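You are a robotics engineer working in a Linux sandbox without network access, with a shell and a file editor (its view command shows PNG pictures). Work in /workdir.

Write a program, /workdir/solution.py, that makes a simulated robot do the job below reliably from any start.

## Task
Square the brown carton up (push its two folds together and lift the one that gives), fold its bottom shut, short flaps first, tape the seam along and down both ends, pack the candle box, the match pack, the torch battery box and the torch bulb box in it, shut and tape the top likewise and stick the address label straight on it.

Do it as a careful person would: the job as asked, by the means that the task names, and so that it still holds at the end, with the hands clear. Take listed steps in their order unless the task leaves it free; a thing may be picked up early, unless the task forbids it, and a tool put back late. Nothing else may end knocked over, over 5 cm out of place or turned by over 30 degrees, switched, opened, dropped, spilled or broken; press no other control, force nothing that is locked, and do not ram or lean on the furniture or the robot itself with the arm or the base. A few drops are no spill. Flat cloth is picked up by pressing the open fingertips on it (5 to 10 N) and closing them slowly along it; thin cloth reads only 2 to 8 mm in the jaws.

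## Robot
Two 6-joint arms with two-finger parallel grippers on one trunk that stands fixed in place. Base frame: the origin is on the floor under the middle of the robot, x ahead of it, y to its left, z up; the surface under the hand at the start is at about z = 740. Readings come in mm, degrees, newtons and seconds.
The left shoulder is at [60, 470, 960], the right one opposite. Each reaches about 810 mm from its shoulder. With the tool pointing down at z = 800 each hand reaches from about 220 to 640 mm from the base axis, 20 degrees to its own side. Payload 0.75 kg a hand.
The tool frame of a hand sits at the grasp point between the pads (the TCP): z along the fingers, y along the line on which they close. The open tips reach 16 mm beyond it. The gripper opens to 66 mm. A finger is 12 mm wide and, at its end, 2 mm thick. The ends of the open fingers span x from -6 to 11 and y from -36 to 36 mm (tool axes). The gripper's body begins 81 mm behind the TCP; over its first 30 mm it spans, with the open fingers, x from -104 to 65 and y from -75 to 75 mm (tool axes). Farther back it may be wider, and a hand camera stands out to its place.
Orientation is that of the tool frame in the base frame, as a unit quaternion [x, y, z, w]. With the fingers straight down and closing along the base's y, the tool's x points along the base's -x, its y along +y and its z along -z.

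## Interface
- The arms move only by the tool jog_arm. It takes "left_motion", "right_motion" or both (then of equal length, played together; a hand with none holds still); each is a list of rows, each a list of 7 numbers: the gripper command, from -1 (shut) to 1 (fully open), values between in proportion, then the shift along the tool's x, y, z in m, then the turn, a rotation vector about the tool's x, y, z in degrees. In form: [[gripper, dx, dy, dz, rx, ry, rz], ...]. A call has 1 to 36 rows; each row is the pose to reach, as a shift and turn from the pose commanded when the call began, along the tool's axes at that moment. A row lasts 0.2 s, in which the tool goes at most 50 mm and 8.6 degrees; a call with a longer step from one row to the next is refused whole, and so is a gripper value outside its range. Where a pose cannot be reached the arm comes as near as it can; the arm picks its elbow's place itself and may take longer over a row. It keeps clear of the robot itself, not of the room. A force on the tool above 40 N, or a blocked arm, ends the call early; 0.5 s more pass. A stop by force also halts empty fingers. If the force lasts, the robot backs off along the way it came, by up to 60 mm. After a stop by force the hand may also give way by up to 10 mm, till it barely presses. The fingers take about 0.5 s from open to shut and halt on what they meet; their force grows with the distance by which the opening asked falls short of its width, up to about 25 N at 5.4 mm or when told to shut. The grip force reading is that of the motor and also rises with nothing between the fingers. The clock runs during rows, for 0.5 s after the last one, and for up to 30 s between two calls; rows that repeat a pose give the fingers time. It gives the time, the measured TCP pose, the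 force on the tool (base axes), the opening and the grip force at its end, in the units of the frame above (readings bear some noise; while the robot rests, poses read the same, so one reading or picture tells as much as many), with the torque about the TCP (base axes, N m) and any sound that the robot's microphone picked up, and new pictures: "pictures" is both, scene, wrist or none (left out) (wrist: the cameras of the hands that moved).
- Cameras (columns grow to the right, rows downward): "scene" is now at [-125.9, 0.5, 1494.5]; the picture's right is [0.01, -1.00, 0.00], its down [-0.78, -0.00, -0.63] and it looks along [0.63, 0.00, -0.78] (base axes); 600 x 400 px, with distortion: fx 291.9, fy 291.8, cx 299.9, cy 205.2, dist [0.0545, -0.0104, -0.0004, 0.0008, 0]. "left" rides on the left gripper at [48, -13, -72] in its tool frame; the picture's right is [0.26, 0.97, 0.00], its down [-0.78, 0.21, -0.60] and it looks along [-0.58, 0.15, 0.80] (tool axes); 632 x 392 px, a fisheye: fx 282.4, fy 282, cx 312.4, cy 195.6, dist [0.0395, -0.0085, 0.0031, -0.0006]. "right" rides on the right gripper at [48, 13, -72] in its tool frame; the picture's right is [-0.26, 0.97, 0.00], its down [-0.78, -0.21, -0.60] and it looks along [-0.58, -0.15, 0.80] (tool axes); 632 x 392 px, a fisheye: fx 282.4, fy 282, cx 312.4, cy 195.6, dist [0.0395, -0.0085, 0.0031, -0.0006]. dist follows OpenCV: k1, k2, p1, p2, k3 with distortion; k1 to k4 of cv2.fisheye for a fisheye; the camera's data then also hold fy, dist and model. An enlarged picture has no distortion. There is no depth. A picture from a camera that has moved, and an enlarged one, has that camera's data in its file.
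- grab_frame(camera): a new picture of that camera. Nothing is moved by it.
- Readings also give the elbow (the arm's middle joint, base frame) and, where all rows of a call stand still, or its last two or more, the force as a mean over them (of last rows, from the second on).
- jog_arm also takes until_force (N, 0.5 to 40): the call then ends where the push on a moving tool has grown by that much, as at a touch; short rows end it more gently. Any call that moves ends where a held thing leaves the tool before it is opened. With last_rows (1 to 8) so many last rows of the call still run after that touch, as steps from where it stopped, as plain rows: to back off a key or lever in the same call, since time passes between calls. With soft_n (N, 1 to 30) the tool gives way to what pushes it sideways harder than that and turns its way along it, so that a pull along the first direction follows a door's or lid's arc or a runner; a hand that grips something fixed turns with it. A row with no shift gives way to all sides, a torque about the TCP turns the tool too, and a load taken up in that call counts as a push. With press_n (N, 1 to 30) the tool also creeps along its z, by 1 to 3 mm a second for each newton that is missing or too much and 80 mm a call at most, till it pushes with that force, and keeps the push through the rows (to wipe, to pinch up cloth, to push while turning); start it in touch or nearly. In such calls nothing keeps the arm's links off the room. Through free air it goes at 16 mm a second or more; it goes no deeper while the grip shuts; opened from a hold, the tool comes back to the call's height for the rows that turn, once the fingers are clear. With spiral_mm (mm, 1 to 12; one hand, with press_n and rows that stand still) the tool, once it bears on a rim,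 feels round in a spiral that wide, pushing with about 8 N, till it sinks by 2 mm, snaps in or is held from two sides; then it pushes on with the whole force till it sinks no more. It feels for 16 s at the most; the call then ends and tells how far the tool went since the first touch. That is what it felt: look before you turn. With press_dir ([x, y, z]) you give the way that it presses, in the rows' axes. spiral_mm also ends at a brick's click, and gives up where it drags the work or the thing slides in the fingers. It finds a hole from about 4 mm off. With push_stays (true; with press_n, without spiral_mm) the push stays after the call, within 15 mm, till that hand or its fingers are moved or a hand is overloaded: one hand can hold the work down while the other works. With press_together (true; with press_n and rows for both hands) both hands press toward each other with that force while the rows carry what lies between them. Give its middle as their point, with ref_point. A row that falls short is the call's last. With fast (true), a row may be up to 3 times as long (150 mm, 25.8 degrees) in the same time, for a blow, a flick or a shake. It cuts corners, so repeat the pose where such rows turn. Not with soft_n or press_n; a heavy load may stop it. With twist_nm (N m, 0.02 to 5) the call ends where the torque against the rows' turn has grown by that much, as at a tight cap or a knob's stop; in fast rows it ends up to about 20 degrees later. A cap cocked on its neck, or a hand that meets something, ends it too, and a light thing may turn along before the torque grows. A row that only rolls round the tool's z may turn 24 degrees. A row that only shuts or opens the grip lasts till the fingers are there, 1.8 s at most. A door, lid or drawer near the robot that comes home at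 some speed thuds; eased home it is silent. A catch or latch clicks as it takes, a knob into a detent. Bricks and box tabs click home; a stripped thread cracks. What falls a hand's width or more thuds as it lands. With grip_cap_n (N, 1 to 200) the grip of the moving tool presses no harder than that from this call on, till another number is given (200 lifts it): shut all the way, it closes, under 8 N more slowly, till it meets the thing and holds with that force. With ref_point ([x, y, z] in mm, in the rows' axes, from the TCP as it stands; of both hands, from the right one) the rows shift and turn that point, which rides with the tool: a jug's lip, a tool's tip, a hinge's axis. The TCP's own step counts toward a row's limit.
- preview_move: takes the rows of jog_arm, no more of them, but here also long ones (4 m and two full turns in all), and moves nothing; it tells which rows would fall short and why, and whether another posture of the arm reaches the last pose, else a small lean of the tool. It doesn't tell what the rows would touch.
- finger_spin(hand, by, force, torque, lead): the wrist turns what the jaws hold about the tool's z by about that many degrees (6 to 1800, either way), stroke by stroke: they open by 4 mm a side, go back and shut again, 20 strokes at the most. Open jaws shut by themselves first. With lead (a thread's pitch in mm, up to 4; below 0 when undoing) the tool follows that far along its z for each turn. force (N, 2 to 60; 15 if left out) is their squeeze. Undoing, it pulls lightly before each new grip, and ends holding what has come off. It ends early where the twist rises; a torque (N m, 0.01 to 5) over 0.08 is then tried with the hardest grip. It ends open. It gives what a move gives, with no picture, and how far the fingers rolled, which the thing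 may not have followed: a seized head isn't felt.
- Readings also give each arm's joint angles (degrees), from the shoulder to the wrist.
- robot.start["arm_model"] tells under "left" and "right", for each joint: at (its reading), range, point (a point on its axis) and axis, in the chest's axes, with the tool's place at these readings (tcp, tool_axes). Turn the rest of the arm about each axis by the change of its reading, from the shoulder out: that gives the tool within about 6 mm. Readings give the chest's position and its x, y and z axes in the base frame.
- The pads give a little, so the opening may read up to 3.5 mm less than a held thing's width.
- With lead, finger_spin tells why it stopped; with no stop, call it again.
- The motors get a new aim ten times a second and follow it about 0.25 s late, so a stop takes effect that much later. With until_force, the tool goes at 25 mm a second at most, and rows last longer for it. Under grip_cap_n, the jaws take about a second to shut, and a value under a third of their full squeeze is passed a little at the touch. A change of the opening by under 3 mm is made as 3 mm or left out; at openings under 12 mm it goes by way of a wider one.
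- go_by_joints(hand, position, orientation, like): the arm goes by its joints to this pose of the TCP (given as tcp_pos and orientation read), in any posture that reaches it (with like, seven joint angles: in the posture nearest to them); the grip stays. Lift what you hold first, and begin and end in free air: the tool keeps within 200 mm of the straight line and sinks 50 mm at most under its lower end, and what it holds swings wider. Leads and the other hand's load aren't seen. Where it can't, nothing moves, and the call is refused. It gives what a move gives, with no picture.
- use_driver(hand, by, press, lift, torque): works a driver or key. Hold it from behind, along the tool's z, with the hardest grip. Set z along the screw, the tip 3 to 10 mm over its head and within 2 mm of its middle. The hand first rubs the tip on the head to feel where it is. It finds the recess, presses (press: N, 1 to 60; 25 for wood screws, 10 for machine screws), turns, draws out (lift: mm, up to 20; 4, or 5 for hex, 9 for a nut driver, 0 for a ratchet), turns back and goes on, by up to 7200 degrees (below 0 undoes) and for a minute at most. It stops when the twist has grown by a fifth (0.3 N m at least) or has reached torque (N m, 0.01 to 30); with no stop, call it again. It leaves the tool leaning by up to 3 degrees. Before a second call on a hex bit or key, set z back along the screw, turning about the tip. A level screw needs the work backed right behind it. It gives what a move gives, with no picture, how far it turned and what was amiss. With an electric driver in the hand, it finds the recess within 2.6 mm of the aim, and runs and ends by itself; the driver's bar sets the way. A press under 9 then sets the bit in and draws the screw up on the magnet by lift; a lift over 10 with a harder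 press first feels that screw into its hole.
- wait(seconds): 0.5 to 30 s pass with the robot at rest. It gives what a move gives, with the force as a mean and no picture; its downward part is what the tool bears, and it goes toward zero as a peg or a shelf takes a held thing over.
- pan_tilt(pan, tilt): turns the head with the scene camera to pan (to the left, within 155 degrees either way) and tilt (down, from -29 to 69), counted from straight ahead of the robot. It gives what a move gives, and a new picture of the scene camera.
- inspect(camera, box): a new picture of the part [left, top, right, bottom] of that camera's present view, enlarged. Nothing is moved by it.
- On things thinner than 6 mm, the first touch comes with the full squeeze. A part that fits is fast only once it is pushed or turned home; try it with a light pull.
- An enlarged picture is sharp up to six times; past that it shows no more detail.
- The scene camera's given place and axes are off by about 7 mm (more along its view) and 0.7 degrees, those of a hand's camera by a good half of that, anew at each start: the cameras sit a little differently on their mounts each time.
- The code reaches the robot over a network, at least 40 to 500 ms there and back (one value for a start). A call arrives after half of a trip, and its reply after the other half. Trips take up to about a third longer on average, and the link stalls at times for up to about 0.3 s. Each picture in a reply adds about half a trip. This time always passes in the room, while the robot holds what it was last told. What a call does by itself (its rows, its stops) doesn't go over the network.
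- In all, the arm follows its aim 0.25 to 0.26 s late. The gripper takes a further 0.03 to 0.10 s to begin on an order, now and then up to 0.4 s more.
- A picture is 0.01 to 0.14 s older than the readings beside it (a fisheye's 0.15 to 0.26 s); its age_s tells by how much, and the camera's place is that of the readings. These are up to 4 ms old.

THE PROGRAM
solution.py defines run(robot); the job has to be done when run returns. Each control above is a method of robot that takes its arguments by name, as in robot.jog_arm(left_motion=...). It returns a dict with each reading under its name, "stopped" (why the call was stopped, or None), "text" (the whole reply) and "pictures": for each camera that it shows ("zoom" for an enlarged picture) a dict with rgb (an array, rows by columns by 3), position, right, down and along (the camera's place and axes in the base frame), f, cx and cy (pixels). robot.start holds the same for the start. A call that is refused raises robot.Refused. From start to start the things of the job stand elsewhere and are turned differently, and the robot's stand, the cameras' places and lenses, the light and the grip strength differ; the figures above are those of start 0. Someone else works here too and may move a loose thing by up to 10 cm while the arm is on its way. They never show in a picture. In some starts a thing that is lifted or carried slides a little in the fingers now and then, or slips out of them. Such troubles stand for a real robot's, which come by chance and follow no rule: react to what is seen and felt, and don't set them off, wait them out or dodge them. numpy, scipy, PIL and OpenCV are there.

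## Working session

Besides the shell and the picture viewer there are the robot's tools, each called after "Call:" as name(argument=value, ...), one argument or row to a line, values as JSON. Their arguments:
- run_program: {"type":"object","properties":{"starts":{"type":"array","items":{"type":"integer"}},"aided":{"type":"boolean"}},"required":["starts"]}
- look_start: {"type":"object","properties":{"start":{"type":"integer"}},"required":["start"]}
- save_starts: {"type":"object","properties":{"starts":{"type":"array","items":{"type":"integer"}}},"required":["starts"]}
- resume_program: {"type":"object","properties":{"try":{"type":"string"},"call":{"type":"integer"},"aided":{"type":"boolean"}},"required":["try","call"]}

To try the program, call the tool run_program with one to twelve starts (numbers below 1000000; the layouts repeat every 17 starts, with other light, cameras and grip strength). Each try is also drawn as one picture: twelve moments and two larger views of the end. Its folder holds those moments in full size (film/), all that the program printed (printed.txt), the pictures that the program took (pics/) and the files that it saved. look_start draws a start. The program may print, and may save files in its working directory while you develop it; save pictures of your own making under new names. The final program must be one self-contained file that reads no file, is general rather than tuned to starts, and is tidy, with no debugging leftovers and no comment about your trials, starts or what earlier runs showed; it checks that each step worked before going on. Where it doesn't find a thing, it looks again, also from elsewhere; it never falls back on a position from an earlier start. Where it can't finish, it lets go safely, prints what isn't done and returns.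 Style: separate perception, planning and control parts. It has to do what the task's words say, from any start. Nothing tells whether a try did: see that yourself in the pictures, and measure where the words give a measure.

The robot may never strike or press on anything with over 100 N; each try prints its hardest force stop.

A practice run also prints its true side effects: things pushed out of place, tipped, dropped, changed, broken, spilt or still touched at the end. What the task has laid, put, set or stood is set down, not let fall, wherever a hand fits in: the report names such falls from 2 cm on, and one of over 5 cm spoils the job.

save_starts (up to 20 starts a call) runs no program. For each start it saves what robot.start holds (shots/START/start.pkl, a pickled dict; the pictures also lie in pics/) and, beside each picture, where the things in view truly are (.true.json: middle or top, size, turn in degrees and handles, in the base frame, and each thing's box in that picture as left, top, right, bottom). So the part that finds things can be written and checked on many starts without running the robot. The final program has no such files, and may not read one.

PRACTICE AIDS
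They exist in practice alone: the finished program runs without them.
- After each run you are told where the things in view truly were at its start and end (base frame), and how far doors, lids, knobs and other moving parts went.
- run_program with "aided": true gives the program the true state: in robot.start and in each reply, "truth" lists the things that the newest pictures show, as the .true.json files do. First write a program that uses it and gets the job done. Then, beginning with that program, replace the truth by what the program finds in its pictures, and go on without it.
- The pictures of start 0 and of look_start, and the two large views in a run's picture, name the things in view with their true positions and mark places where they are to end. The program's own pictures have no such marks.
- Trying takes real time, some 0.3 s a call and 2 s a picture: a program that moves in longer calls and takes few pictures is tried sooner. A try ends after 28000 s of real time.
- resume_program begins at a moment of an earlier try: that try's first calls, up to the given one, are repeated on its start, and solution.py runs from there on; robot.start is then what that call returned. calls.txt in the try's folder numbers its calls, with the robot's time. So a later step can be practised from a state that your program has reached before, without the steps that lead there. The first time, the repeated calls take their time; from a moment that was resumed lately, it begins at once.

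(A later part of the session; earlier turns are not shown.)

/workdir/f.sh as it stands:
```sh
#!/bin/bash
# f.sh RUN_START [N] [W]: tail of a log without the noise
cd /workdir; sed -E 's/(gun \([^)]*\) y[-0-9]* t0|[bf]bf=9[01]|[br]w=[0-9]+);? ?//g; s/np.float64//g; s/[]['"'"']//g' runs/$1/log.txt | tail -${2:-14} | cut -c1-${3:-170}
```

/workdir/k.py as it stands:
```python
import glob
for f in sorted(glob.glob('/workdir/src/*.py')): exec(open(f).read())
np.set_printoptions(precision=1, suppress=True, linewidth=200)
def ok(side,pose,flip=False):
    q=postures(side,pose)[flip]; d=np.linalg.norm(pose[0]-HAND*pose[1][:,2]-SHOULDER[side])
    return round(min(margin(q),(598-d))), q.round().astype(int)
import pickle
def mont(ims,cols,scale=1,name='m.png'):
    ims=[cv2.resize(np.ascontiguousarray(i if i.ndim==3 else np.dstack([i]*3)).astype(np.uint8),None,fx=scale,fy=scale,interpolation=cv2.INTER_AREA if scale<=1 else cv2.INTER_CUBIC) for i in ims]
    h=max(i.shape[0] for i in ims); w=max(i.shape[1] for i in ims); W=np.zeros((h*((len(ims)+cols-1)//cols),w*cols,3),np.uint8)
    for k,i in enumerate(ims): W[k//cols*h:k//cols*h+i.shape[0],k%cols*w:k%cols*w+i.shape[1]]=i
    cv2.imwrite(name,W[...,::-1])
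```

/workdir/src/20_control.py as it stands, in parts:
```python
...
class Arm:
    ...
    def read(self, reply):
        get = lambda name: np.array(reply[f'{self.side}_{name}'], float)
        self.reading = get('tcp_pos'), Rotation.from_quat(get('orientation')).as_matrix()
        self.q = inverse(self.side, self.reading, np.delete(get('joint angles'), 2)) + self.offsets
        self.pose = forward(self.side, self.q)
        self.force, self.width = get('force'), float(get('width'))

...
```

```bash
cd /workdir && cat src/32_fit.py src/34_models.py src/35_eyes.py
```

```text
# ------------------------------------------------ perception: fitting shapes

TABLE_TINT = vec(-.22, -.24)        # log(red / green), log(blue / green) of the table in white light
TINTS = {'blue': ((-9, -.3), (.12, 9)), 'green': ((-9, -.45), (-9, -.3)), 'red': ((.75, 9), (-.9, .4)),
         'yellow': ((-.05, .4), (-9, -1.1)), 'orange': ((.28, .75), (-9, -.8))}


class Camera:
    """The head camera as a picture's data give it, put right by the error of its mount."""

    def __init__(self, picture, mount):
        self.data = {name: value for name, value in picture.items() if name != 'rgb'}
        self.focus, self.middle = picture['f'], vec(picture['cx'], picture['cy'])
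        self.place(mount)

    def place(self, mount):
        """The mount's error is a turn and a shift in the camera's own axes."""
        axes = np.column_stack([self.data[name] for name in ('right', 'down', 'along')])
        self.origin = self.data['position'] + axes @ mount[3:]
        self.axes = axes @ Rotation.from_rotvec(mount[:3], degrees=True).as_matrix()

    def project(self, points):
        d = (points - self.origin) @ self.axes
        flat = d[..., :2] / d[..., 2:]
        if 'dist' in self.data:
            square = (flat ** 2).sum(axis=-1, keepdims=True).clip(max=2)
            flat = flat * (1 + self.data['dist'][0] * square + self.data['dist'][1] * square ** 2)
        return self.middle + self.focus * flat

    def on_level(self, pixels, height):
        """The points at a height above the table that pixels of an enlarged picture show."""
        rays = np.insert((pixels - self.middle) / self.focus, 2, 1, axis=-1) @ self.axes.T
        return self.origin + rays * (TABLE + height - self.origin[2]) / rays[..., 2:]

    def pixels_per_mm(self, point):
        return self.focus / ((point - self.origin) @ self.axes[:, 2])


class View(Camera):
    """An enlarged picture, freed of its colour cast."""

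    def __init__(self, picture, mount, white, table=None):
        super().__init__(picture, mount)
        self.rgb = (cv2.GaussianBlur(np.float32(picture['rgb']), (0, 0), .9) + 1) / np.float32(white)
        self.red, self.blue = (np.log(self.rgb[..., channel] / self.rgb[..., 1]) for channel in (0, 2))
        self.light = self.rgb.max(axis=2)               # 1 on the table
        self.colourful = self.light - self.rgb.min(axis=2)
        self.floor = np.zeros(self.light.shape, bool)   # it may be as brown as card
        if table is not None:
            self.floor = self.cover([np.array([(x, y, TABLE + z) for x, y in table for z in (0, 280)])]) == 0

    def tinted(self, red, blue):
        return (red[0] < self.red) & (self.red < red[1]) & (blue[0] < self.blue) & (self.blue < blue[1])

    def coloured(self, *names):
        return np.any([self.tinted(*TINTS[name]) for name in names], axis=0) & (self.colourful > .13)

    def table(self):
        return self.tinted((-.38, -.05), (-.42, -.12)) & (self.colourful > .05)

    def card(self):
        return self.tinted((.02, .5), (-.8, -.24)) & (self.red + self.blue < 0) & (self.colourful > .1) & ~self.floor

    def tape(self):
        return (self.red - self.blue > .98) & (self.red > .3) & (self.colourful > .1)

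    def white(self):
        return self.tinted((-.12, .12), (-.22, .15)) & (self.light > .85)

    def grey(self):
        """The robot and the label feeder."""
        return (self.colourful < .1) & (self.light < .85)

    def cover(self, bodies):
        """The pixels that convex bodies, each given by its corners, cover."""
        mask = np.zeros(self.light.shape, np.uint8)
        for body in bodies:
            cv2.fillConvexPoly(mask, cv2.convexHull(np.int32(self.project(body) * 16)), 1, shift=4)
        return mask

    def outline(self, bodies, spacing=4):
        """Points of the bodies' joint outline, as weights of their corners, and the outward normals there."""
        corners = self.project(np.vstack(bodies))
        weights, normals, first, single = [], [], 0, np.eye(len(corners))
        for body in bodies:
            hull = cv2.convexHull(np.float32(corners[first:first + len(body)]), returnPoints=False)[:, 0] + first
            first += len(body)
            for a, b in zip(hull, np.roll(hull, -1)):
                edge = corners[b] - corners[a]
                count = int(np.linalg.norm(edge) / spacing + .7)
                shares = (np.arange(count) + .5) / max(count, 1)
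                weights += list(np.outer(1 - shares, single[a]) + np.outer(shares, single[b]))
                normals += [unit((edge[1], -edge[0]))] * count if count else []
        weights, normals = np.array(weights), np.array(normals)
        free = across(1 - self.cover(bodies), weights @ corners, normals, vec(2, 5)).min(axis=1) > .9
        return weights[free], normals[free]


def across(image, pixels, normals, steps):
    """The image's values along short lines through these pixels."""
    at = np.float32(pixels[:, None] + normals[:, None] * steps[:, None])
    return cv2.remap(np.float32(image), at[..., 0], at[..., 1], cv2.INTER_LINEAR)


class Fit:
    """Fits a shape, a function from numbers to convex bodies, to a picture. Of its pixels some show the
    thing's colours (inside), some what can only lie behind it (outside); the rest may hide it."""

    def __init__(self, view, shape, inside, outside):
        self.view, self.shape = view, shape
        self.inside, self.outside = np.float32(inside), np.float32(outside & ~inside)

    def slide(self, values):
        """The shift in pixels at which the shape covers the thing best, and how many pixels speak for it."""
        mask = self.view.cover(self.shape(values))
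        wider = cv2.dilate(mask, np.ones((13, 13)))
        left, top, width, height = cv2.boundingRect(wider)
        if not width:
            return np.zeros(2), -np.inf
        stencil = np.float32(2. * mask - wider)[top:top + height, left:left + width]
        gain = np.pad(self.inside - self.outside, 60)
        _, best, _, corner = cv2.minMaxLoc(cv2.matchTemplate(gain, stencil, cv2.TM_CCORR))
        return vec(*corner) - 60 - (left, top), best

    def edges(self, pixels, normals, reach):
        """How far along each normal the thing's edge lies, and whether there is one."""
        steps = np.arange(-reach - 4, reach + 5.)
        inner, outer = (cv2.blur(across(image, pixels, normals, steps), (3, 1)) for image in (self.inside, self.outside))
        strength = inner[:, 2:-6] * outer[:, 6:-2]
        best = np.argmax(strength * (1 - .3 * abs(steps[4:-4]) / reach), axis=1)
        near = strength ** 4 * (abs(np.arange(strength.shape[1]) - best[:, None]) <= 2) + 1e-12
        return near @ steps[4:-4] / near.sum(axis=1), strength.max(axis=1) > .35

    def refine(self, values, spread, reaches=(24, 24, 12, 12, 6, 4)):
        """Draws the outline onto the edges; spread tells how far each number may be off."""
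        start = values = vec(*values)
        spread = vec(*spread)
        corners = lambda at: self.view.project(np.vstack(self.shape(at)))
        for reach in reaches:
            weights, normals = self.view.outline(self.shape(values))
            if not len(normals):
                break
            here = corners(values)
            gaps, found = self.edges(weights @ here, normals, reach)
            slopes = np.column_stack([((weights @ (corners(values + nudge) - here)) * normals).sum(axis=1) * 100
                                      for nudge in np.diag(spread) / 100])
            step = np.zeros(len(values))
            for _ in range(4):
                trust = found / (1 + ((gaps - slopes @ step) / (reach / 3)) ** 2) / 20
                step = np.linalg.solve(slopes.T * trust @ slopes + np.eye(len(step)),
                                       slopes.T @ (trust * gaps) + (start - values) / spread)
            values = values + step * spread
        return values

    def quality(self, values):
        """How much of the outline lies on an edge, counting at least a third of it however much is hidden,
        and the share of the shape that shows its background."""
        bodies = self.shape(values)
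        weights, normals = self.view.outline(bodies)
        if not len(normals):
            return 0., 1.
        pixels = weights @ self.view.project(np.vstack(bodies))
        gaps, found = self.edges(pixels, normals, 5)
        found &= abs(gaps) < 3.5
        in_sight = found | (across(self.inside + self.outside, pixels, normals, vec(-4, 4)).min(axis=1) > .9)
        return found.mean() / max(in_sight.mean(), 1 / 3), self.outside[self.view.cover(bodies) > 0].mean()


# ------------------------------------------------- perception: what is sought

def closed(mask, size=5):
    return cv2.morphologyEx(np.uint8(mask), cv2.MORPH_CLOSE, np.ones((size, size))) > 0


class Model:
    """How a thing looks. Its numbers are x, y, yaw and then those of its parts that move."""
    period, usual = 180, (400, 0, -80)      # the turn after which it looks the same; where a search sets out
    spread = 15, 15, 10
    least_outline, most_stray = .65, .09

    def mark(self, view):
        """Pixels of a colour that tells it from other things."""
        return self.inside(view)

    def outside(self, view):
        return view.table()


class BoxModel(Model):
    COLOURS = {'candle box': ('blue',), 'torch bulb box': ('green',),
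               'match pack': ('yellow', 'orange', 'red'), 'torch battery box': ('red',)}

    def __init__(self, name, gun):
        self.name, self.gun = name, gun

    def shape(self, values):
        return [Block(Frame(values, values[2]), BOXES[self.name]).corners()]

    def mark(self, view):
        gun = view.cover([Block(self.gun, (340, 160, 65)).corners()])
        return view.coloured(self.COLOURS[self.name][0]) & (gun == 0)

    def inside(self, view):
        return closed(view.coloured(*self.COLOURS[self.name]) | view.white(), 13)

    def outside(self, view):
        return view.table() | view.card()


class GunModel(Model):
    name, period, usual = 'tape gun', 360, (450, -600, 0)
    least_outline = .5

    def shape(self, values):
        gun = Frame(values, values[2])
        return [gun.at(*ROLLER_ON_GUN) + body @ rot(Z, gun.yaw).T for body in (TAPE_ROLL, GUN_HANDLE)]

    def inside(self, view):
        return closed(view.coloured('red', 'orange'))


class HeldGunModel(GunModel):
    """The gun in a hand that has this pose; its numbers are those of a GunHold."""
    spread, most_stray = (12, 8, 8), .2

    def __init__(self, pose):
        self.pose = pose

    def shape(self, values):
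        hold = GunHold(*values)
        return [self.pose[0] + (body - hold.place) @ hold.axes @ self.pose[1].T for body in (TAPE_ROLL, TAPE_BAND, GUN_HANDLE)]

    def inside(self, view):
        return closed(view.tape() | (view.red > .5), 7)

    def outside(self, view):
        return view.table() | view.white() | view.card() & (view.red - view.blue < .7)


class LabelModel(Model):
    name, usual = 'address label', (540, 100, -85)

    def shape(self, values):
        return [Block(Frame(values, values[2]), LABEL).corners(LABEL[2] - .1)]

    def inside(self, view):
        return closed(view.white())

    def outside(self, view):
        return view.grey() & ~closed(view.white(), 15)


class LyingModel(Model):
    """The carton on its front wall, whose middle is its place; then come how far its walls stand up
    and how far it is tipped over its left fold."""
    name, usual = 'carton', (390, -230, -80, 2, 0)

    def __init__(self, length=TUBE, play=(15, .5)):
        self.ends, self.spread = (-length / 2, length / 2), (15, 15, 10, *play)

    def shape(self, values):
        frame, s, z = Frame(values, values[2]), 160 * cos(values[3]), 160 * sin(values[3])
        section = (-117, 0), (-117, 5), (117, 0), (117 + s, z), (117 + s, z + 5), (s - 117, z + 5)
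        return [np.array([frame.at(s, t, z + (s + 117) * sin(values[4])) for s, z in section for t in self.ends])]

    def inside(self, view):
        return closed(view.card() | view.coloured('orange'))

    def outside(self, view):
        return view.table() | view.white()


class StandingModel(LyingModel):
    """The carton on one end. After x, y and yaw come its skew, the angles of its upper flaps and,
    if it stands on its flaps, that of the near one below."""

    def __init__(self, height, play):
        self.height, self.spread = height, (15, 15, 10, *play, 7)

    def shape(self, values):
        frame, base = Frame(values, values[2], values[3]), self.height - UPRIGHT
        bodies = [Block(frame, (2 * HALF_LONG, 2 * HALF_WIDE, self.height)).corners(base)]
        flaps = [(side, self.height, angle) for side, angle in zip(WALLS, values[4:8])]
        if base > FLAP / 2:
            flaps += [('left', base + 8, 180), ('right', base + 8, 180), ('near', base, 180 - values[8]), ('far', base, 180)]
        for side, height, angle in flaps:
            crease, out, along = frame.crease(side, height)
            half = (HALF_WIDE if WALLS[side][0] else HALF_LONG) - 5
            bodies.append(np.array([on_flap(crease + aside * along, out, angle, radius, off)
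                                    for aside, radius, off in product((-half, half), (0, FLAP), (-3, 0))]))
        return bodies


def tape_gaps(view, start, end, across):
    """The share of a line that shows bare card where tape should be, and the share that is in sight."""
    line = np.linspace(start, end, int(np.linalg.norm(end - start) / 4))
    pixels = np.float32(view.project(line[:, None] + np.outer((-12, -6, 6, 12), across)))
    tape = view.tape()
    taped, bare = (cv2.remap(np.float32(mask), pixels[..., 0], pixels[..., 1], cv2.INTER_LINEAR).mean(axis=1)
                   for mask in (tape, view.card() & ~tape))
    return ((bare > .4) & (taped < .2)).mean(), (bare + taped > .4).mean()


def search(view, model, values, turns):
    """The place and turn in this picture that suit the thing best."""
    fit, trials = Fit(view, model.shape, model.mark(view), model.outside(view)), []
    for turn in turns:
        trial = vec(*values) + np.eye(len(values))[2] * turn
        shift, score = fit.slide(trial)
        middle = np.vstack(model.shape(trial)).mean(axis=0)
        trial[:2] += (view.on_level(view.project(middle) + shift, middle[2] - TABLE) - middle)[:2]
        trials.append((score, trial))
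    return [trial for _, trial in sorted(trials, key=lambda pair: -pair[0])]


def measure(view, model, trials):
    """The thing's numbers, refined from the best of these trials; None if the picture does not bear them out."""
    fit = Fit(view, model.shape, model.inside(view), model.outside(view))
    results = [fit.refine(trial, model.spread) for trial in trials]
    qualities = [fit.quality(values) for values in results]
    best = np.argmax([outline - 3 * stray for outline, stray in qualities])
    values, (outline, stray) = results[best], qualities[best]
    covered = view.cover(model.shape(values)) > 0
    seen(view, model, values, outline, stray)
    if outline < model.least_outline or stray > model.most_stray or model.mark(view)[covered].mean() < .15:
        return None
    return values


# -------------------------------------------------------- perception: looking

HEAD_TURNS = (-12, 52), (12, 46), (-36, 46)     # pan and tilt: the usual one, and others to look again from
TABLE_TOP = np.array(list(product((215, 680), (-860, 400), (TABLE,))))

# x, y, z and tilt of poses in which the head camera sees the fingertips and every joint turns a good deal.
SHOWN = {'left': ((420, 260, 885, -130, 20, 0), (330, 240, 935, -113, 75, -45), (265, 150, 1050, -150, 55, 0),
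                  (250, 170, 1060, -95, 70, 0), (390, -60, 900, -115, 30, 0), (250, -103, 916, -141, 40, 0),
                  (250, -200, 915, -107, 55, 0), (258, -190, 1050, -110, 75, 0)),
         'right': ((420, -480, 896, 140, 30, 0), (390, -500, 912, 75, 40, 0), (240, -430, 1040, 85, 60, 0),
                   (266, -245, 1047, 150, 40, 0), (420, -250, 900, 120, 25, 0), (280, -142, 925, 90, 40, -45),
                   (259, 59, 902, 127, 40, 0), (250, -20, 1060, 120, 75, -45))}


class Eyes:
    """Finds things with the head camera."""

    def __init__(self, control):
        self.control, self.mount, self.white, self.table = control, np.zeros(6), np.ones(3), None
        self.turn(*HEAD_TURNS[0])
        view = self.look([TABLE_TOP], 0)
        table = view.tinted((-.35, -.07), (-.45, -.12)) & (view.light > 50)
        if table.mean() < .03:
            raise Failed('the table is not in sight')
        self.white = np.median(view.rgb[table], axis=0) / np.exp(np.insert(TABLE_TINT, 1, 0))

    def turn(self, pan, tilt):
        self.wide = Camera(self.control.call('pan_tilt', pan=pan, tilt=tilt)['pictures']['scene'], self.mount)

    def look(self, bodies, margin):
        """An enlarged picture of these bodies with so many millimetres round them."""
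        points = np.vstack(bodies)
        pixels, size = self.wide.project(points), vec(600, 400)
        extent = np.ptp(pixels, axis=0) + 2 * margin * self.wide.pixels_per_mm(points.mean(axis=0))
        half = size / 2 * np.clip((extent / size).max(), 1 / 6, 1)
        middle = np.clip((pixels.min(axis=0) + pixels.max(axis=0)) / 2, half, size - half)
        box = [int(round(x)) for x in (*(middle - half), *(middle + half))]
        return View(self.control.robot.inspect(camera='scene', box=box)['pictures']['zoom'], self.mount, self.white, self.table)

    def calibrate(self):
        """Shows the camera each hand in a number of poses, so that arms and camera come to agree."""
        arms, sightings = (self.control.left, self.control.right), []
        for arm in arms:
            for shown in SHOWN[arm.side]:
                path = [(*pose, 1) for pose in arm.swing((vec(*shown[:3]), tilt(*shown[3:])))]
                self.control.go({arm: path}, speed=45, turn=8, pause=1)
                view = self.look(finger_ends(arm.pose), 50)
                sightings += [(view, arm.side, arm.q, *tip) for tip in find_fingertips(view, arm.pose).items()]
            self.control.park(arm)
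        self.mount, offsets, misses = solve_calibration(sightings)
        self.wide.place(self.mount)
        log('calibration', len(misses), np.median(misses).round(2), misses.max().round(1), self.mount, offsets['left'], offsets['right'])
        for arm in arms:
            if sum(miss < 2.5 for miss, sighting in zip(misses, sightings) if sighting[1] == arm.side) < 7:
                raise Failed(f'the {arm.side} fingertips were not seen well enough')
            arm.correct(offsets[arm.side])

    def table_top(self):
        """The outline of the table, as far as it is seen."""
        view = self.look([TABLE_TOP], 0)
        top = cv2.morphologyEx(np.uint8(view.table() & (view.light > .6)), cv2.MORPH_OPEN, np.ones((5, 5)))
        _, parts, sizes, _ = cv2.connectedComponentsWithStats(top)
        large = (sizes[parts, cv2.CC_STAT_AREA] > top.sum() / 10) & (top > 0)
        self.table = np.float32(view.on_level(cv2.convexHull(cv2.findNonZero(np.uint8(large)))[:, 0], 0)[:, :2])
        return self.table

    def check(self, model, expected):
        """The numbers of a thing that should be about as expected but may have been moved; None if it is not seen."""
        view = self.look(model.shape(expected), 45)
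        values = measure(view, model, [vec(*expected), *search(view, model, expected, (0, -8, 8))[:1]])
        return self.around(model, expected, 150, range(-40, 41, 10)) if values is None else values

    def around(self, model, values, margin, turns):
        values = search(self.look(model.shape(values), margin), model, values, turns)[0]
        view = self.look(model.shape(values), 45)
        return measure(view, model, search(view, model, values, turns)[:3])

    def find(self, model, expected=None, busy=()):
        """Finds a thing: where it is expected, then all over the table with the head turned and
        the hands that are not busy aside."""
        values = None if expected is None else self.check(model, expected)
        start = model.usual if expected is None else expected
        turns = range(-model.period // 2, model.period // 2, 10)
        for index, head in enumerate(HEAD_TURNS):
            if values is not None:
                break
            self.control.park(*[arm for arm in (self.control.right, self.control.left) if arm not in busy])
            if index:
                self.turn(*head)
            values = self.around(model, search(self.look([TABLE_TOP], 0), model, start, turns)[0], 90, turns)
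            if index:
                self.turn(*HEAD_TURNS[0])
        if values is None:
            raise Failed(f'the {model.name} was not found')
        values[2] = start[2] + wrap(values[2] - start[2], model.period)
        return values
```

```bash
cd /workdir && for s in 9 13 15; do echo "--- $s"; grep -nE "^(tape )?gun|tape gun" runs/102_start$s/log.txt | cut -c1-200 | head -12; done; cat st.py; cat dev/common.py
```

```text
--- 9
2:   #41 see tape gun (534,-667,141) q0.74 0.02 | (454,-663,769) 5.0 t0
4:gun (534,-667,740) 140.91059261716566
158:   #384 see tape gun (536,-664,146) q0.72 0.03 | (454,-663,769) 5.0 t0
--- 13
2:   #41 see tape gun (487,-670,141) q0.78 0.02 | (404,-663,769) 5.0 t0
4:gun (487,-670,740) 140.90678505940696
131:   #360 see tape gun (487,-669,142) q0.72 0.06 | (404,-663,769) 5.0 t0
--- 15
2:   #41 see tape gun (406,-489,12) q0.86 0.03 | (406,-489,769) 13.0 t0
4:gun (406,-489,740) 12.359028761931285
import sys
exec(open('k.py').read()); STATE=None; RB=None
exec(open('dev/common.py').read().replace("open('log.txt', 'w')","open('/dev/null','w')"))
def state(run,tag):
    n,job=pickle.load(open(glob.glob('runs/%s*/state_%s.pkl'%(run,tag))[0],'rb')); return restore(job)
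import json
def pic(f,job):
    d=json.load(open(f.replace('.png','.json'))); d={k:(np.array(v) if isinstance(v,list) else v) for k,v in d.items()}; d['rgb']=cv2.imread(f)[...,::-1]; return View(d,job.eyes.mount,job.eyes.white,job.site.table)

# ---- development aids
import pickle, base64
np.set_printoptions(precision=1, suppress=True, linewidth=200)
def ii(v): return '(' + ','.join('%d' % round(x) for x in v) + ')'
class Counted:
    def __init__(s, robot, n): s.r = robot; s.n = n; s.start = robot.start; s.Refused = robot.Refused; s.truth = {}; s.scene = None; s.note(robot.start)
    def note(s, r):
        s.reply = r
        if r.get('truth'): s.truth = {t['name'].replace('brown carton ', ''): t for t in r['truth']}
    def __getattr__(s, name):
        def f(**k):
            r = getattr(s.r, name)(**k); s.note(r)
            s.n += 1
            if r.get('stopped') or 'short by' in r['text']: log('  !#%d' % s.n, str(r.get('stopped'))[:110], [l[:140] for l in r['text'].split('\n') if 'short by' in l])
            if r.get('sound'): log('  SOUND #%d' % s.n, r['sound'])
            if 'pan_tilt' == name: s.scene = r['pictures']['scene']
            return r
        return f
LOG = open('log.txt', 'w')
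def log(*a, **k): print(*a, **k, file=LOG, flush=True)
def begin(robot, make):
    global RB
    if STATE is None:
        RB = Counted(robot, CALL0); return make(RB)
    n, job = pickle.loads(base64.b64decode(STATE)); RB = Counted(robot, n)
    Arm.lead = np.zeros(3); Site.carton = None
    return restore(job)
def restore(d):
    if isinstance(d, tuple) and len(d) == 3 and d[0] == 'OBJ':
        if d[2] is None: return MADE[d[1][1]]
        o = object.__new__(globals()[d[1][0]]); MADE[d[1][1]] = o; o.__dict__.update({k: restore(v) for k, v in d[2].items()}); return o
    if isinstance(d, str) and d == 'ROBOT': return RB
    if isinstance(d, dict): return {k: restore(v) for k, v in d.items()}
    if isinstance(d, list): return [restore(v) for v in d]
    return d
MADE = {}
def flat(o, seen):
    if isinstance(o, Counted): return 'ROBOT'
    if type(o).__name__ in globals() and hasattr(o, '__dict__') and not callable(o):
        key = (type(o).__name__, id(o))
        if key in seen: return ('OBJ', key, None)
        seen.add(key); return ('OBJ', key, {k: flat(v, seen) for k, v in o.__dict__.items()})
    if isinstance(o, dict): return {k: flat(v, seen) for k, v in o.items()}
    if isinstance(o, list): return [flat(v, seen) for v in o]
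    return o
def mark(tag, job):
    pickle.dump((RB.n, flat(job, set())), open('state_%s.pkl' % tag, 'wb')); log('== %s @%d' % (tag, RB.n))
def tline():
    o = []
    for n, t in sorted(RB.truth.items()):
        if 'moves' in t:
            if t['now'] != 0: o.append('%s=%d' % (''.join(x[0] for x in n.split()), t['now']))
        elif n == 'brown carton' or 'gun' in n: o.append('%s %s y%d t%s' % (n.split()[-1], ii(t['centre']), t.get('yaw'), t.get('tilt')))
    return '; '.join(o)
def peek(p, half=55, tag=''):
    if RB.scene is None: RB.scene = RB.grab_frame(camera='scene')['pictures']['scene']
    c = RB.scene; d = np.array(p, float) - c['position']
    u = c['cx'] + c['f'] * (d @ c['right']) / (d @ c['along']); v = c['cy'] + c['f'] * (d @ c['down']) / (d @ c['along'])
    u = min(max(u, half * 1.5), 600 - half * 1.5); v = min(max(v, half), 400 - half)
    RB.inspect(camera='scene', box=[int(x) for x in (u - half * 1.5, v - half, u + half * 1.5, v + half)]); log('   [%s]' % tag, tline())
def arms(tag, *a):
    log('#%d %s' % (RB.n, tag), ' | '.join('%s p%s e%s F%s w%.1f' % (x.side[0], ii(x.pose[0]), ii(x.error()), ii(x.force), x.width) for x in a))
def guarded(f):
    def run(robot):
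        try: f(robot)
        except Exception:
            if 'THE_JOB' in globals() and THE_JOB.carton: peek(THE_JOB.carton.at(0, 0, 90), 75, 'end')
            import traceback, sys; e = sys.exc_info(); log('FAIL', repr(e[1])[:200], '<', ' < '.join('%s:%d' % (f.name, f.lineno) for f in traceback.extract_tb(e[2])[::-1][:5]))
    return run
def side_look(c, target, at, az):
    d = unit(target - at); lean = 90 + np.degrees(np.arcsin(d[2])) - 17
    R = tilt(azimuth(d) + az, lean); return at - R @ vec(48, -13, -72), R
def wpeek(side, p, half=50):
    a = getattr(CTL, side); R = a.pose[1]; sg = 1 if side == 'left' else -1
    o = a.pose[0] + R @ vec(48, -13 * sg, -72); r = R @ vec(.26 * sg, .97, 0); dn = R @ vec(-.78, .21 * sg, -.6); al = R @ vec(-.58, .15 * sg, .8)
    d = unit(p - o); th = np.arccos(d @ al); k = 282 * th / np.sin(th); u = 312 + k * (d @ r); v = 196 + k * (d @ dn)
    u = min(max(u, half * 1.5), 632 - half * 1.5); v = min(max(v, half), 392 - half)
    RB.inspect(camera=side, box=[int(x) for x in (u - half * 1.5, v - half, u + half * 1.5, v + half)])
def tcarton():
    t = RB.truth['brown carton']; return t
def tframe():
    RB.grab_frame(camera='scene'); t = RB.truth['brown carton']; i = RB.truth.get('inside')
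    return Frame(vec(*t['centre']) + 82 * heading(t['yaw'] + 90), t['yaw'])
def tnow():
    RB.grab_frame(camera='scene'); t = RB.truth['brown carton']; i = RB.truth.get('inside', {}); return '%s y%d t%d in %s' % (ii(t['centre']), t['yaw'], t['tilt'], ii(i.get('top', [0])))
SEEN = [0]
def seen(view, model, values, outline, stray):
    im = np.uint8(np.clip(view.rgb * 118, 0, 255)); w, n = view.outline(model.shape(values))
    if len(n):
        for p in w @ view.project(np.vstack(model.shape(values))): cv2.circle(im, tuple(np.int32(p * 16)), 16, (255, 0, 255), -1, shift=4)
    cv2.imwrite('s%04d.jpg' % RB.n, im[..., ::-1])
    t = RB.truth.get({'tape gun': 'red tape gun', 'carton': 'brown carton'}.get(model.name, model.name))
    log('   #%d see %s %s q%.2f %.2f' % (RB.n, model.name, ii(values), outline, stray), '|', tline() if model.name == 'carton' else t and '%s %s t%s' % (ii(t['centre']), t['yaw'], t['tilt']))
def peek(p, half=55, tag=''):
    v = JOB().eyes.look([np.array([p])], half * 2.9); cv2.imwrite('s%04d.jpg' % RB.n, np.uint8(np.clip(v.rgb * 118, 0, 255))[..., ::-1]); log('   #%d [%s]' % (RB.n, tag), tline())
def JOB(): return THE_JOB
def play(robot, *steps):
    global THE_JOB
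    THE_JOB = job = begin(robot, lambda r: Job(Control(r)))
    if STATE is None: mark('surveyed', job); log('work', job.site.work.centre, job.site.table.min(0), job.site.table.max(0))
    for step in steps:
        attempt(job, step, 1 if step.__name__ in ('tape_seam', 'turn_over', 'lay_label') else 3); mark(step.__name__ + ('2' if not job.site.boxes and step.__name__ in ('fold_short_flaps', 'close_long_flaps', 'tape_seam') else ''), job)

def tnow():
    RB.grab_frame(camera='scene'); return ' '.join(x for x in tline().split('; ') if not x.startswith(('gun', 'bw', 'rw')) and x.split('=')[-1] not in ('0', '1', '-1'))

def resync(job):
    for a in (job.control.left, job.control.right): job.control.settle(a); a.trim *= 0

def leaflet(job):
    peek(job.label.at(0, 0, 60), 30); peek(vec(660,-230,830),60); peek(vec(660,-330,790),30)

def tlabel(job):
    t = RB.truth.get('address label'); log('   label', t and (ii(job.carton.local(vec(*t['centre']))), round(wrap(t['yaw'] - job.carton.yaw + 90, 180), 1), t['tilt'], t.get('foot_top_z')), RB.truth.get('label feeder', {}).get('centre'))

def oops():
    import traceback, sys; e = sys.exc_info(); log('OOPS #%d' % RB.n, str(e[1]).replace('the force on the tool passed its limit', 'force')[:110], '<', ' < '.join('%s:%d' % (f.name, f.lineno) for f in traceback.extract_tb(e[2])[::-1][:4]))
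    if THE_JOB.carton: peek(THE_JOB.carton.at(0, 0, 90), 75, 'oops')
```

```bash
cd /workdir && python3 - <<'E'
import cv2
exec(open('k.py').read())
mont([cv2.imread(f)[...,::-1] for f in ('runs/102_start9/s0041.jpg','runs/102_start13/s0041.jpg','runs/102_start15/s0041.jpg','runs/102_start7/s0041.jpg')],2,0.8)
E
cat src/38_plan.py | head -120; sed -n 1,75p src/39_boxes.py
```

```text
# ------------------------------------------------------------------ planning

FINGERS = [(x, y * (35 + (16 - z) / 4), z) for x in (-8, 12) for y in (-1, 1) for z in (16, -4, -30, -55)]
PALM = [*product((-22, 22), (-75, -38, 0, 38, 75), (-81, -111)), *product((-104, -65), (-24, 24), (-81, -135)),
        *product((40, 65), (-30, 30), (-62, -111)), *product((-35, 35), (-35, 35), (-150, -200))]
HAND_POINTS = np.array(FINGERS + PALM, float)


def freedom(side, pose):
    """Degrees or millimetres that a pose leaves to the arm's limits."""
    return min(margin(postures(side, pose)[0]) - 6, ARM_REACH - stretch(side, pose), stretch(side, pose) - 215)


def clearance(side, pose, blocks):
    """How far the hand and the forearm stay from these blocks and from the robot's base plate."""
    wrist = pose[0] - HAND * pose[1][:, 2]
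    q = postures(side, pose)[0] * MIRROR[side]
    forearm = rot(Z, q[0]) @ rot(Y, q[1] + q[2]) @ Z
    points = np.vstack([pose[0] + HAND_POINTS @ pose[1].T,
                        [wrist - k * forearm - 28 * Z for k in range(0, 301, 40)]])
    return min(block.distance(points) for block in [BASE_PLATE, *blocks])


class Grasp:
    """A way to take a box from above by its long sides. The hand leans along the box towards one end;
    for more reach it may be turned or canted against the box, which the closing jaws then set straight."""

    def __init__(self, side, end, lean, roll=0, turn=0, cant=0):
        self.side, self.end, self.lean, self.roll, self.turn, self.cant = side, end, lean, roll, turn, cant

    def holding(self, box, turn=0, cant=0):
        R = tilt(box.frame.yaw + 90 * self.end + turn, self.lean) @ rot(X, cant) @ rot(Z, self.roll)
        return by_tip(box.frame.at(0, 0, box.size[2] - 22), R, (2.5, 0, 14))

    def taking(self, box):
        return self.holding(box, self.turn, self.cant)

    def cost(self):
        return abs(self.lean - 12) / 2 + abs(self.turn) + 2 * abs(self.cant) + self.roll / 30

    def fits(self, box):
        return box.size[0] / cos(self.turn) + 14 * sin(abs(self.turn)) + 20 * sin(abs(self.cant)) < 59

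    def is_free(self, pose, blocks, room):
        return (all(freedom(self.side, shifted(pose, Z * up)) > 0 for up in (0, 70))
                and clearance(self.side, pose, blocks) > room)


def grasps(side):
    choices = product((1, -1), (12, 0, 22, 32, 42), (0, 180), (0, -11, 11, -22, 22, -32, 32), (0, -12, 12))
    return sorted((Grasp(side, *choice) for choice in choices), key=Grasp.cost)


def plan_transfer(side, box, places, blocks):
    """The plainest grasp that takes a box to one of these places, and that place; or None."""
    for room in (10, 3):
        for grasp in grasps(side):
            if grasp.fits(box) and grasp.is_free(grasp.taking(box), blocks, room):
                for place in places:
                    if grasp.is_free(grasp.holding(Block(place, box.size)), blocks, room):
                        return grasp, place
    return None


def room_at_fold(blank, gun):
    """How far the open right fingers stay from the gun when they stand at the flat carton's right fold."""
    fingers = np.array([blank.at(s, t) for s in (280, 320, 362) for t in (-14, 14)])
    roll = np.linalg.norm(fingers - gun.at(38, 8.5), axis=1).min() - 54
    return min(roll, Block(Frame(gun.at(0, -35), gun.yaw), (310, 58, 50)).distance(fingers))


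def dragging(side, box):
    """The pose in which the shut fingertips rest on a box."""
    top = box.frame.at(0, 0, box.size[2])
    return by_tip(top, tilt(azimuth(top - SHOULDER[side]), 42))


# Across the middle of the carton, clear of the short flaps' sweep and staggered so that no finger comes
# between two boxes: s, t, height of the support, the hand's lean.
PACKING = {'torch bulb box': (-32, 37, 7, 15), 'candle box': (26, -15, 7, 6),
           'match pack': (8, -35, 43, 2), 'torch battery box': (-3, 39, 43, 15)}
LOWER_LAYER = 'torch bulb box', 'candle box'


class Site:
    """Where on the table the work is done, and what stands about."""

    def __init__(self, table, feeder):
        self.table, self.feeder, self.boxes, self.carton = table, feeder, {}, None
        edge = next((x for x in range(200, 340) if self.on_table([(x, -300), (x, 80)], 0)), None)
        if edge is None:
            raise Failed('the table is out of reach')
        # Both hands reach the standing carton here, and the gun can pass over it.
        self.work = Frame((max(355, edge + 95), -190), -43)
        self.edge = edge
        # Here the left hand leaves a box for the right one, pointing to the right shoulder.
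        x = max(268, edge + 42)
        relay = vec(x, SHOULDER['right'][1] + np.sqrt(584 ** 2 - (x - SHOULDER['right'][0]) ** 2), 0)
        self.relay = Frame(relay, azimuth(relay - SHOULDER['right']) - 90)
        self.relay_zone = Block(self.relay, (110, 135, 200))
        self.zones = [self.relay_zone, Block(Frame((self.work.centre[0] + 10, -190), 0), (420, 380, 200))]

    def on_table(self, points, margin):
        return all(cv2.pointPolygonTest(self.table, (float(p[0]), float(p[1])), True) > margin for p in points)

    def blank_place(self, blank, gun):
        """The nearest place at which both hands reach the folds of the flat carton and stay clear of the gun."""
        def cost(place):
            way = np.linalg.norm(place.centre - blank.centre) + 3 * abs(place.yaw - blank.yaw)
            return way + 3 * max(0, place.centre[1] + 205) + 10 * max(0, 28 - room_at_fold(place, gun))

        xs = np.linspace(max(340, self.edge + 65), max(365, self.edge + 75), 3)
        return min((Frame((x, y), yaw) for x, y, yaw in product(xs, range(-228, -155, 12), range(-92, -79, 3))), key=cost)

    def blocks(self, *but):
        boxes = [box for name, box in self.boxes.items() if name not in but]
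        return [self.feeder, *boxes, *(self.carton_blocks() if self.carton else [])]

    def carton_blocks(self):

# ------------------------------------------------------------ the job's steps

class Job:
    """The robot, and where the things were last seen."""

    def __init__(self, control):
        self.control = control
        control.park(control.right, control.left)
        self.eyes = Eyes(control)
        self.eyes.calibrate()
        self.gun, self.label = self.see(GunModel()), self.see(LabelModel())
        self.site = Site(self.eyes.table_top(), Block(Frame(self.label.at(0, 14), self.label.yaw), (122, 146, 76))); log('gun', ii(self.gun.centre), self.gun.yaw)
        for name in BOXES:
            self.see_box(name)
        self.carton, self.opening = None, 2.        # how far the walls of the lying carton stand up
        self.height, self.flaps = None, None        # of the standing carton: its upper creases and flaps
        self.travel_height, self.hold = 900, GunHold()

    def see(self, model, expected=None, busy=()):
        values = self.eyes.find(model, expected and (*expected.centre[:2], expected.yaw), busy)
        return Frame(values, values[2])

    def see_box(self, name):
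        known = self.site.boxes.get(name)
        self.site.boxes[name] = Block(self.see(BoxModel(name, self.gun), known and known.frame), BOXES[name])
        return self.site.boxes[name]

    def see_lying(self, model):
        values = self.eyes.find(model, self.carton and (*self.carton.centre[:2], self.carton.yaw, self.opening, 0))
        self.carton, self.opening = Frame(values, values[2]), values[3]
        return self.carton

    def see_standing(self, held=False, **flaps):
        """Looks at the standing carton; flaps names those that have been bent since, with their angles."""
        carton = self.carton
        self.flaps.update(flaps)
        locked = self.height < BOTTOM_UP - 20 or self.flaps['right'] > 15       # a folded flap keeps it square
        model = StandingModel(self.height, [1 if locked else 5] + [10 if angle < 70 else 1 for angle in self.flaps.values()])
        skew = np.clip(carton.skew, -2, 2) if locked else carton.skew
        busy = (self.control.left, self.control.right) if held else ()
        values = self.eyes.find(model, (*carton.centre[:2], carton.yaw, skew, *self.flaps.values(), 0), busy)
        self.carton, self.flaps = Frame(values, *values[2:4]), dict(zip(WALLS, values[4:8]))
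        return self.carton

    def see_hold(self):
        """Looks how the gun sits in the right hand."""
        model = HeldGunModel(self.control.right.pose)
        view = self.eyes.look(model.shape(self.hold.values), 50)
        values = measure(view, model, [vec(*self.hold.values) + (0, 0, lean) for lean in (0, -8, 8)])
        if values is None:
            raise Failed('the gun does not sit well in the hand')
        self.hold = GunHold(*values)

    def tape_gaps(self, part):
        """The shares of a part of the strip that are bare and that are in sight."""
        top, carton = self.height + 2, self.carton
        (s0, z0), (s1, z1) = {'start': ((105, top), (60, top)), 'top': ((108, top), (-108, top)),
                              'left': ((-HALF_LONG, top - 10), (-HALF_LONG, top - 42))}[part]
        start, end = carton.at(s0, 0, z0), carton.at(s1, 0, z1)
        return tape_gaps(self.eyes.look([start, end], 40), start, end, carton.e2)


def holds(arm, box):
    return box.size[0] - 6 < arm.width < box.size[0] + 4


def take_box(job, name, grasp):
    """Picks a box up unless it has been moved while the hand was on its way; returns whether it is held."""
    control, arm, before = job.control, getattr(job.control, grasp.side), job.site.boxes[name]
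    control.park(control.other(arm))
    control.travel(arm, shifted(grasp.taking(before), Z * 70), job.travel_height, 1)
    box = job.see_box(name)
    if not box.frame.is_near(before.frame, 10, 8):
        return False
```

View /workdir/m.png

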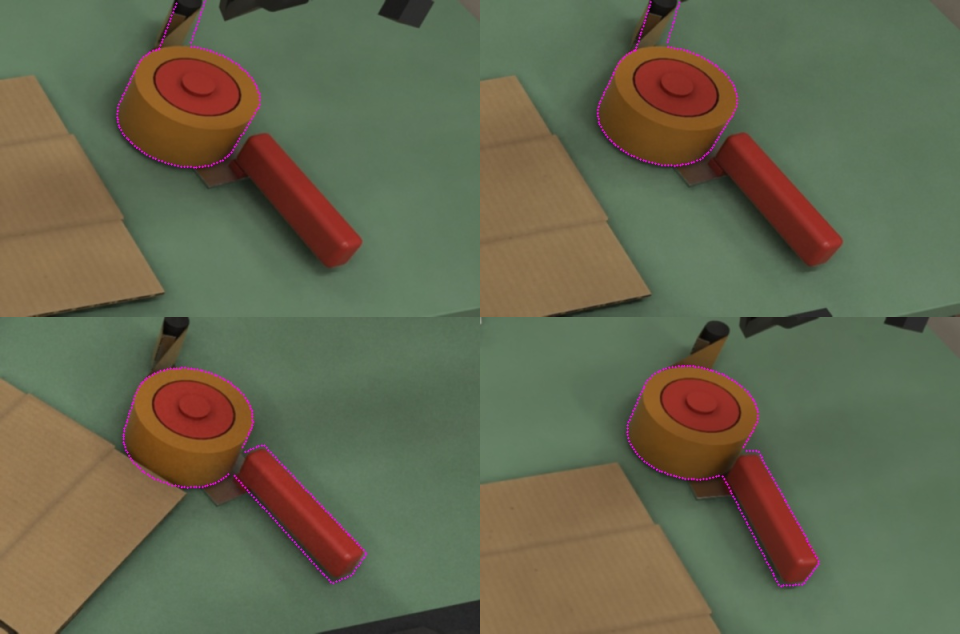

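```bash
cd /workdir && cat src/40_square.py; ./f.sh 102_start15 40 200
```

```text
LOWER_TIP = vec(3.5, -33, 16)       # of the open hand that is rolled by a quarter turn


def drag_blank(job):
    """Slides the flat carton under the right fingertips, one end at a time, to where both hands can work on it."""
    control, arm, flat = job.control, job.control.right, LyingModel(play=(.5, .5))

    def over(s):
        point = job.carton.at(s, 0, 40)
        return by_tip(point, tilt(azimuth(point - SHOULDER['right']), 15))

    for _ in range(9):
        blank = job.see_lying(flat)
        target = job.site.blank_place(blank, job.gun)
        if blank.is_near(target, 14, 6) and room_at_fold(blank, job.gun) > min(8, room_at_fold(target, job.gun) - 10):
            return
        end = max((-60, 215), key=lambda s: abs((target.at(s, 0) - blank.at(s, 0)) @ blank.e2))
        shift = target.at(end, 0) - blank.at(end, 0)
        control.travel(arm, over(end), job.travel_height, -1)
        if not job.see_lying(flat).is_near(blank, 12, 5):
            continue
        control.travel(arm, over(end), job.travel_height)
        control.shift(arm, Z * -20)
        control.press(arm, 8)
        control.shift(arm, shift + 4 * unit(shift), speed=8, free=False); arms('dragged %d %s' % (end, ii(shift)), arm)
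        control.lift_off(arm, Z * 110)
        job.carton = blank.towards(target, .6)
    raise Failed('the flat carton could not be slid into place')


def rising_fold(carton, opening, radius=160):
    """The fold that rises as the lying carton opens."""
    return carton.at(115 + radius * cos(opening), 0, 3.5 + radius * sin(opening))


def lifting(carton, point, lean=25):
    return by_tip(point, tilt(carton.yaw + 180, lean, 90), LOWER_TIP)


def squeeze_folds(job):
    """Pushes the right fold towards the left one, which the left fingers stop, and lifts it until it gives.
    The thin edges of the fingertips meet both folds at half their height, where they give most easily."""
    control, left, right = job.control, job.control.left, job.control.right

    def stop(height):
        return by_tip(job.carton.at(-124, 0, height), tilt(job.carton.yaw, 38, -90))

    blank = job.carton
    control.travel(right, lifting(blank, blank.at(288, 0, 45)), job.travel_height, 1)
    control.travel(left, stop(45), job.travel_height, -1)
    if not job.see_lying(LyingModel(play=(.5, .5))).is_near(blank, 15, 6):
        return False
    blank = job.carton
    control.reach({left: [stop(8)], right: [lifting(blank, blank.at(286, 0, 9))]}, speed=12, within=1.5)
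    control.press(left, 5); log('down', left.point(), right.point(LOWER_TIP))
    control.shift(right, blank.e1 * -28, speed=5, free=False); arms('push', left, right); log(blank.local(right.point(LOWER_TIP)))
    for step in [blank.e1 * -14 + Z * 28] + [blank.e1 * -7 + Z * 2] * 6:
        if control.shift(right, step, speed=4, free=False):
            break
        arms('more', left, right); log(blank.local(right.point(LOWER_TIP)))
        values = job.eyes.check(LyingModel(play=(10, 5)), (*blank.centre[:2], blank.yaw, 8, 2))
        if values is not None and values[3] > 8:
            job.carton = Frame(values, values[2])
            return True
    return False


def overbend(job):
    """Takes the fold that gave up and over, so far beyond upright that the walls spring back to square."""
    control, left, right, carton = job.control, job.control.left, job.control.right, job.carton

    def reached():
        s, _, z = carton.local(right.point(LOWER_TIP)) - carton.local(rising_fold(carton, 0, 0))
        return np.degrees(np.arctan2(z, s))

    def press_on(opening, force):
        """Moves on along the arc while pressing on the wall, which keeps the carton from sliding."""
        start = reached()
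        inward = rising_fold(carton, 0, 0) - rising_fold(carton, (start + opening) / 2)
        right.goal = right.pose
        control.shift(right, rising_fold(carton, opening) - rising_fold(carton, start), speed=4, free=False, pause=3,
                      press_n=force, press_dir=[float(x) for x in right.order[1].T @ unit(inward)])
        arms('arc %d' % reached(), left, right); peek(carton.at(30, 0, 70), 66)

    control.go({right: [lifting(carton, rising_fold(carton, opening, radius), lean)
                        for opening, radius, lean in ((25, 145, 28), (45, 150, 32), (60, 153, 35), (75, 156, 35))]},
               speed=8, free=False); arms('arc %d' % reached(), left, right); peek(carton.at(30, 0, 70), 66)
    press_on(90, 12)
    control.grip(right, right.grip, 4, press_n=14, press_dir=(right.order[1].T @ -Z).tolist(), push_stays=True)
    control.lift_off(left, Z * 30 - carton.e1 * 20)
    control.go({left: [shifted(left.pose, Z * 170 - carton.e1 * 150)]})
    press_on(108, 12)
    start, start_pose = rising_fold(carton, reached()), right.pose

    def onward(*places):
        return [shifted(start_pose, rising_fold(carton, *place) - start) for place in places]

    control.move({right: onward((120, 158), (130, 158), (136, 158))}, speed=6, free=False); arms('arc %d' % reached(), right); peek(carton.at(30, 0, 70), 66)
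    control.go({right: onward((125, 164), (110, 170), (90, 178), (75, 230))}, speed=10, free=False)
    control.settle(right)
    job.opening = 85


def square_up(job):
    control = job.control
    for _ in range(4):
        drag_blank(job)
        if squeeze_folds(job):
            overbend(job)
        else:
            control.lift_off(control.right, job.carton.e1 * 30)
            control.lift_off(control.left, Z * 40)
        control.park(control.right, control.left)
        job.see_lying(LyingModel())
        if job.opening > 70:
            return
    raise Failed('the carton could not be squared up')
      press 4 1.5 (409,-365,752) (0,1,2) (-3,-1,11)
#98 lean 8 r p(407,-366,768) e(0,0,0) F(1,0,14) w0.0
#99 dragged 215 (-43,-39,0) r p(361,-406,767) e(-1,2,-1) F(8,3,-2) w0.0
   #101 see carton (344,-168,-78,2,0) q0.91 0.01 | carton (343,-168,742) y-78 t0; lw=2; 
   #103 see carton (343,-168,-78,2,0) q0.96 0.01 | carton (343,-168,742) y-78 t0; lw=2; 
      press 4 2.2 (387,-380,752) (-2,-2,2) (-4,-1,15)
#111 lean 8 r p(386,-380,768) e(0,0,0) F(2,1,15) w0.0
#112 dragged 215 (-23,-28,0) r p(358,-410,767) e(-2,0,0) F(7,4,-2) w0.0
   #114 see carton (330,-178,-77,2,0) q0.90 0.01 | carton (329,-178,742) y-78 t0; lw=2; 
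   #116 see carton (330,-177,-77,2,0) q0.96 0.01 | carton (329,-178,742) y-78 t0; lw=2; 
      press 4 1.7 (378,-389,751) (-1,-2,1) (-6,-2,16)
#124 lean 8 r p(376,-390,768) e(0,0,0) F(0,0,16) w0.0
#125 dragged 215 (-13,-18,0) r p(361,-409,768) e(0,2,0) F(7,3,-2) w0.0
   #127 see carton (322,-184,-76,2,0) q0.89 0.01 | carton (322,-184,742) y-77 t0; lw=2; 
   #129 see carton (323,-184,-77,2,0) q0.87 0.01 | carton (322,-184,742) y-77 t0; lw=2
      press 4 3.1 (309,-124,752) (1,1,2) (-5,-8,12)
#137 lean 8 r p(309,-125,768) e(0,1,0) F(-4,-7,12) w0.0
#138 dragged -60 (24,-7,0) r p(325,-125,768) e(-11,9,0) F(-9,-3,13) w0.0
   #140 see carton (339,-182,-78,2,0) q0.90 0.01 | carton (338,-182,742) y-78 t0; lw=2
   #142 see carton (339,-182,-78,2,0) q0.95 0.01 | carton (338,-182,742) y-78 t0; lw=2; 
      press 4 2.9 (383,-393,752) (-2,-1,2) (-9,-2,16)
#150 lean 8 r p(381,-393,768) e(0,0,0) F(-4,-1,12) w0.0
#151 dragged 215 (-18,-13,0) r p(361,-406,768) e(2,3,0) F(7,1,-4) w0.0
   #153 see carton (329,-186,-77,2,0) q0.89 0.01 | carton (328,-186,742) y-78 t0; lw=2; 
   #156 see carton (329,-186,-77,2,0) q0.93 0.01 | carton (328,-186,742) y-78 t0; lw=2; gun (408,-516,772) y12 t9
  !#157 stopped in row 3 (right hand): the force on the tool passed its limit at 52 N (the readings are from after the 
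OOPS #157 an arm stayed 43 mm off its place (stopped in row 3 (right hand): force at 52 N (the readings are from after t < reach:347 < squeeze_folds:1445 < square_up:1499 < attempt:2182
   #158 oops carton (328,-186,742) y-78 t0; lw=2; gun (416,-522,770) y10 t2
   #165 see carton (329,-186,-77,2,0) q0.96 0.01 | carton (328,-186,742) y-78 t0; 
   #168 see carton (329,-186,-77,2,0) q0.97 0.01 | carton (328,-186,742) y-78 t0; lw=2; 
  !#169 stopped in row 4 (right hand): the force on the tool passed its limit at 50 N (the readings are from after the 
OOPS #169 an arm stayed 31 mm off its place (stopped in row 4 (right hand): force at 50 N (the readings are from after t < reach:347 < squeeze_folds:1445 < square_up:1499 < attempt:2182
   #170 oops carton (328,-186,742) y-78 t0; lw=2; 
   #177 see carton (329,-187,-77,2,0) q0.98 0.01 | carton (328,-186,742) y-78 t0; 
   #180 see carton (329,-186,-77,2,0) q0.98 0.01 | carton (328,-186,742) y-78 t0; lw=2; 
  !#181 stopped in row 4 (right hand): the force on the tool passed its limit at 40 N (the readings are from after the 
OOPS #181 an arm stayed 16 mm off its place (stopped in row 4 (right hand): force at 40 N (the readings are from after t < reach:347 < squeeze_folds:1445 < square_up:1499 < attempt:2182
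   #182 oops carton (328,-186,742) y-78 t0; lw=2; 
   #183 end carton (328,-186,742) y-78 t0; lw=2; 
FAIL Failed(an arm stayed 16 mm off its place (stopped in row 4 (right hand): the force on the tool passed its limit at 40 N (the readings are from after the stop); the commanded pose is now the measu
```

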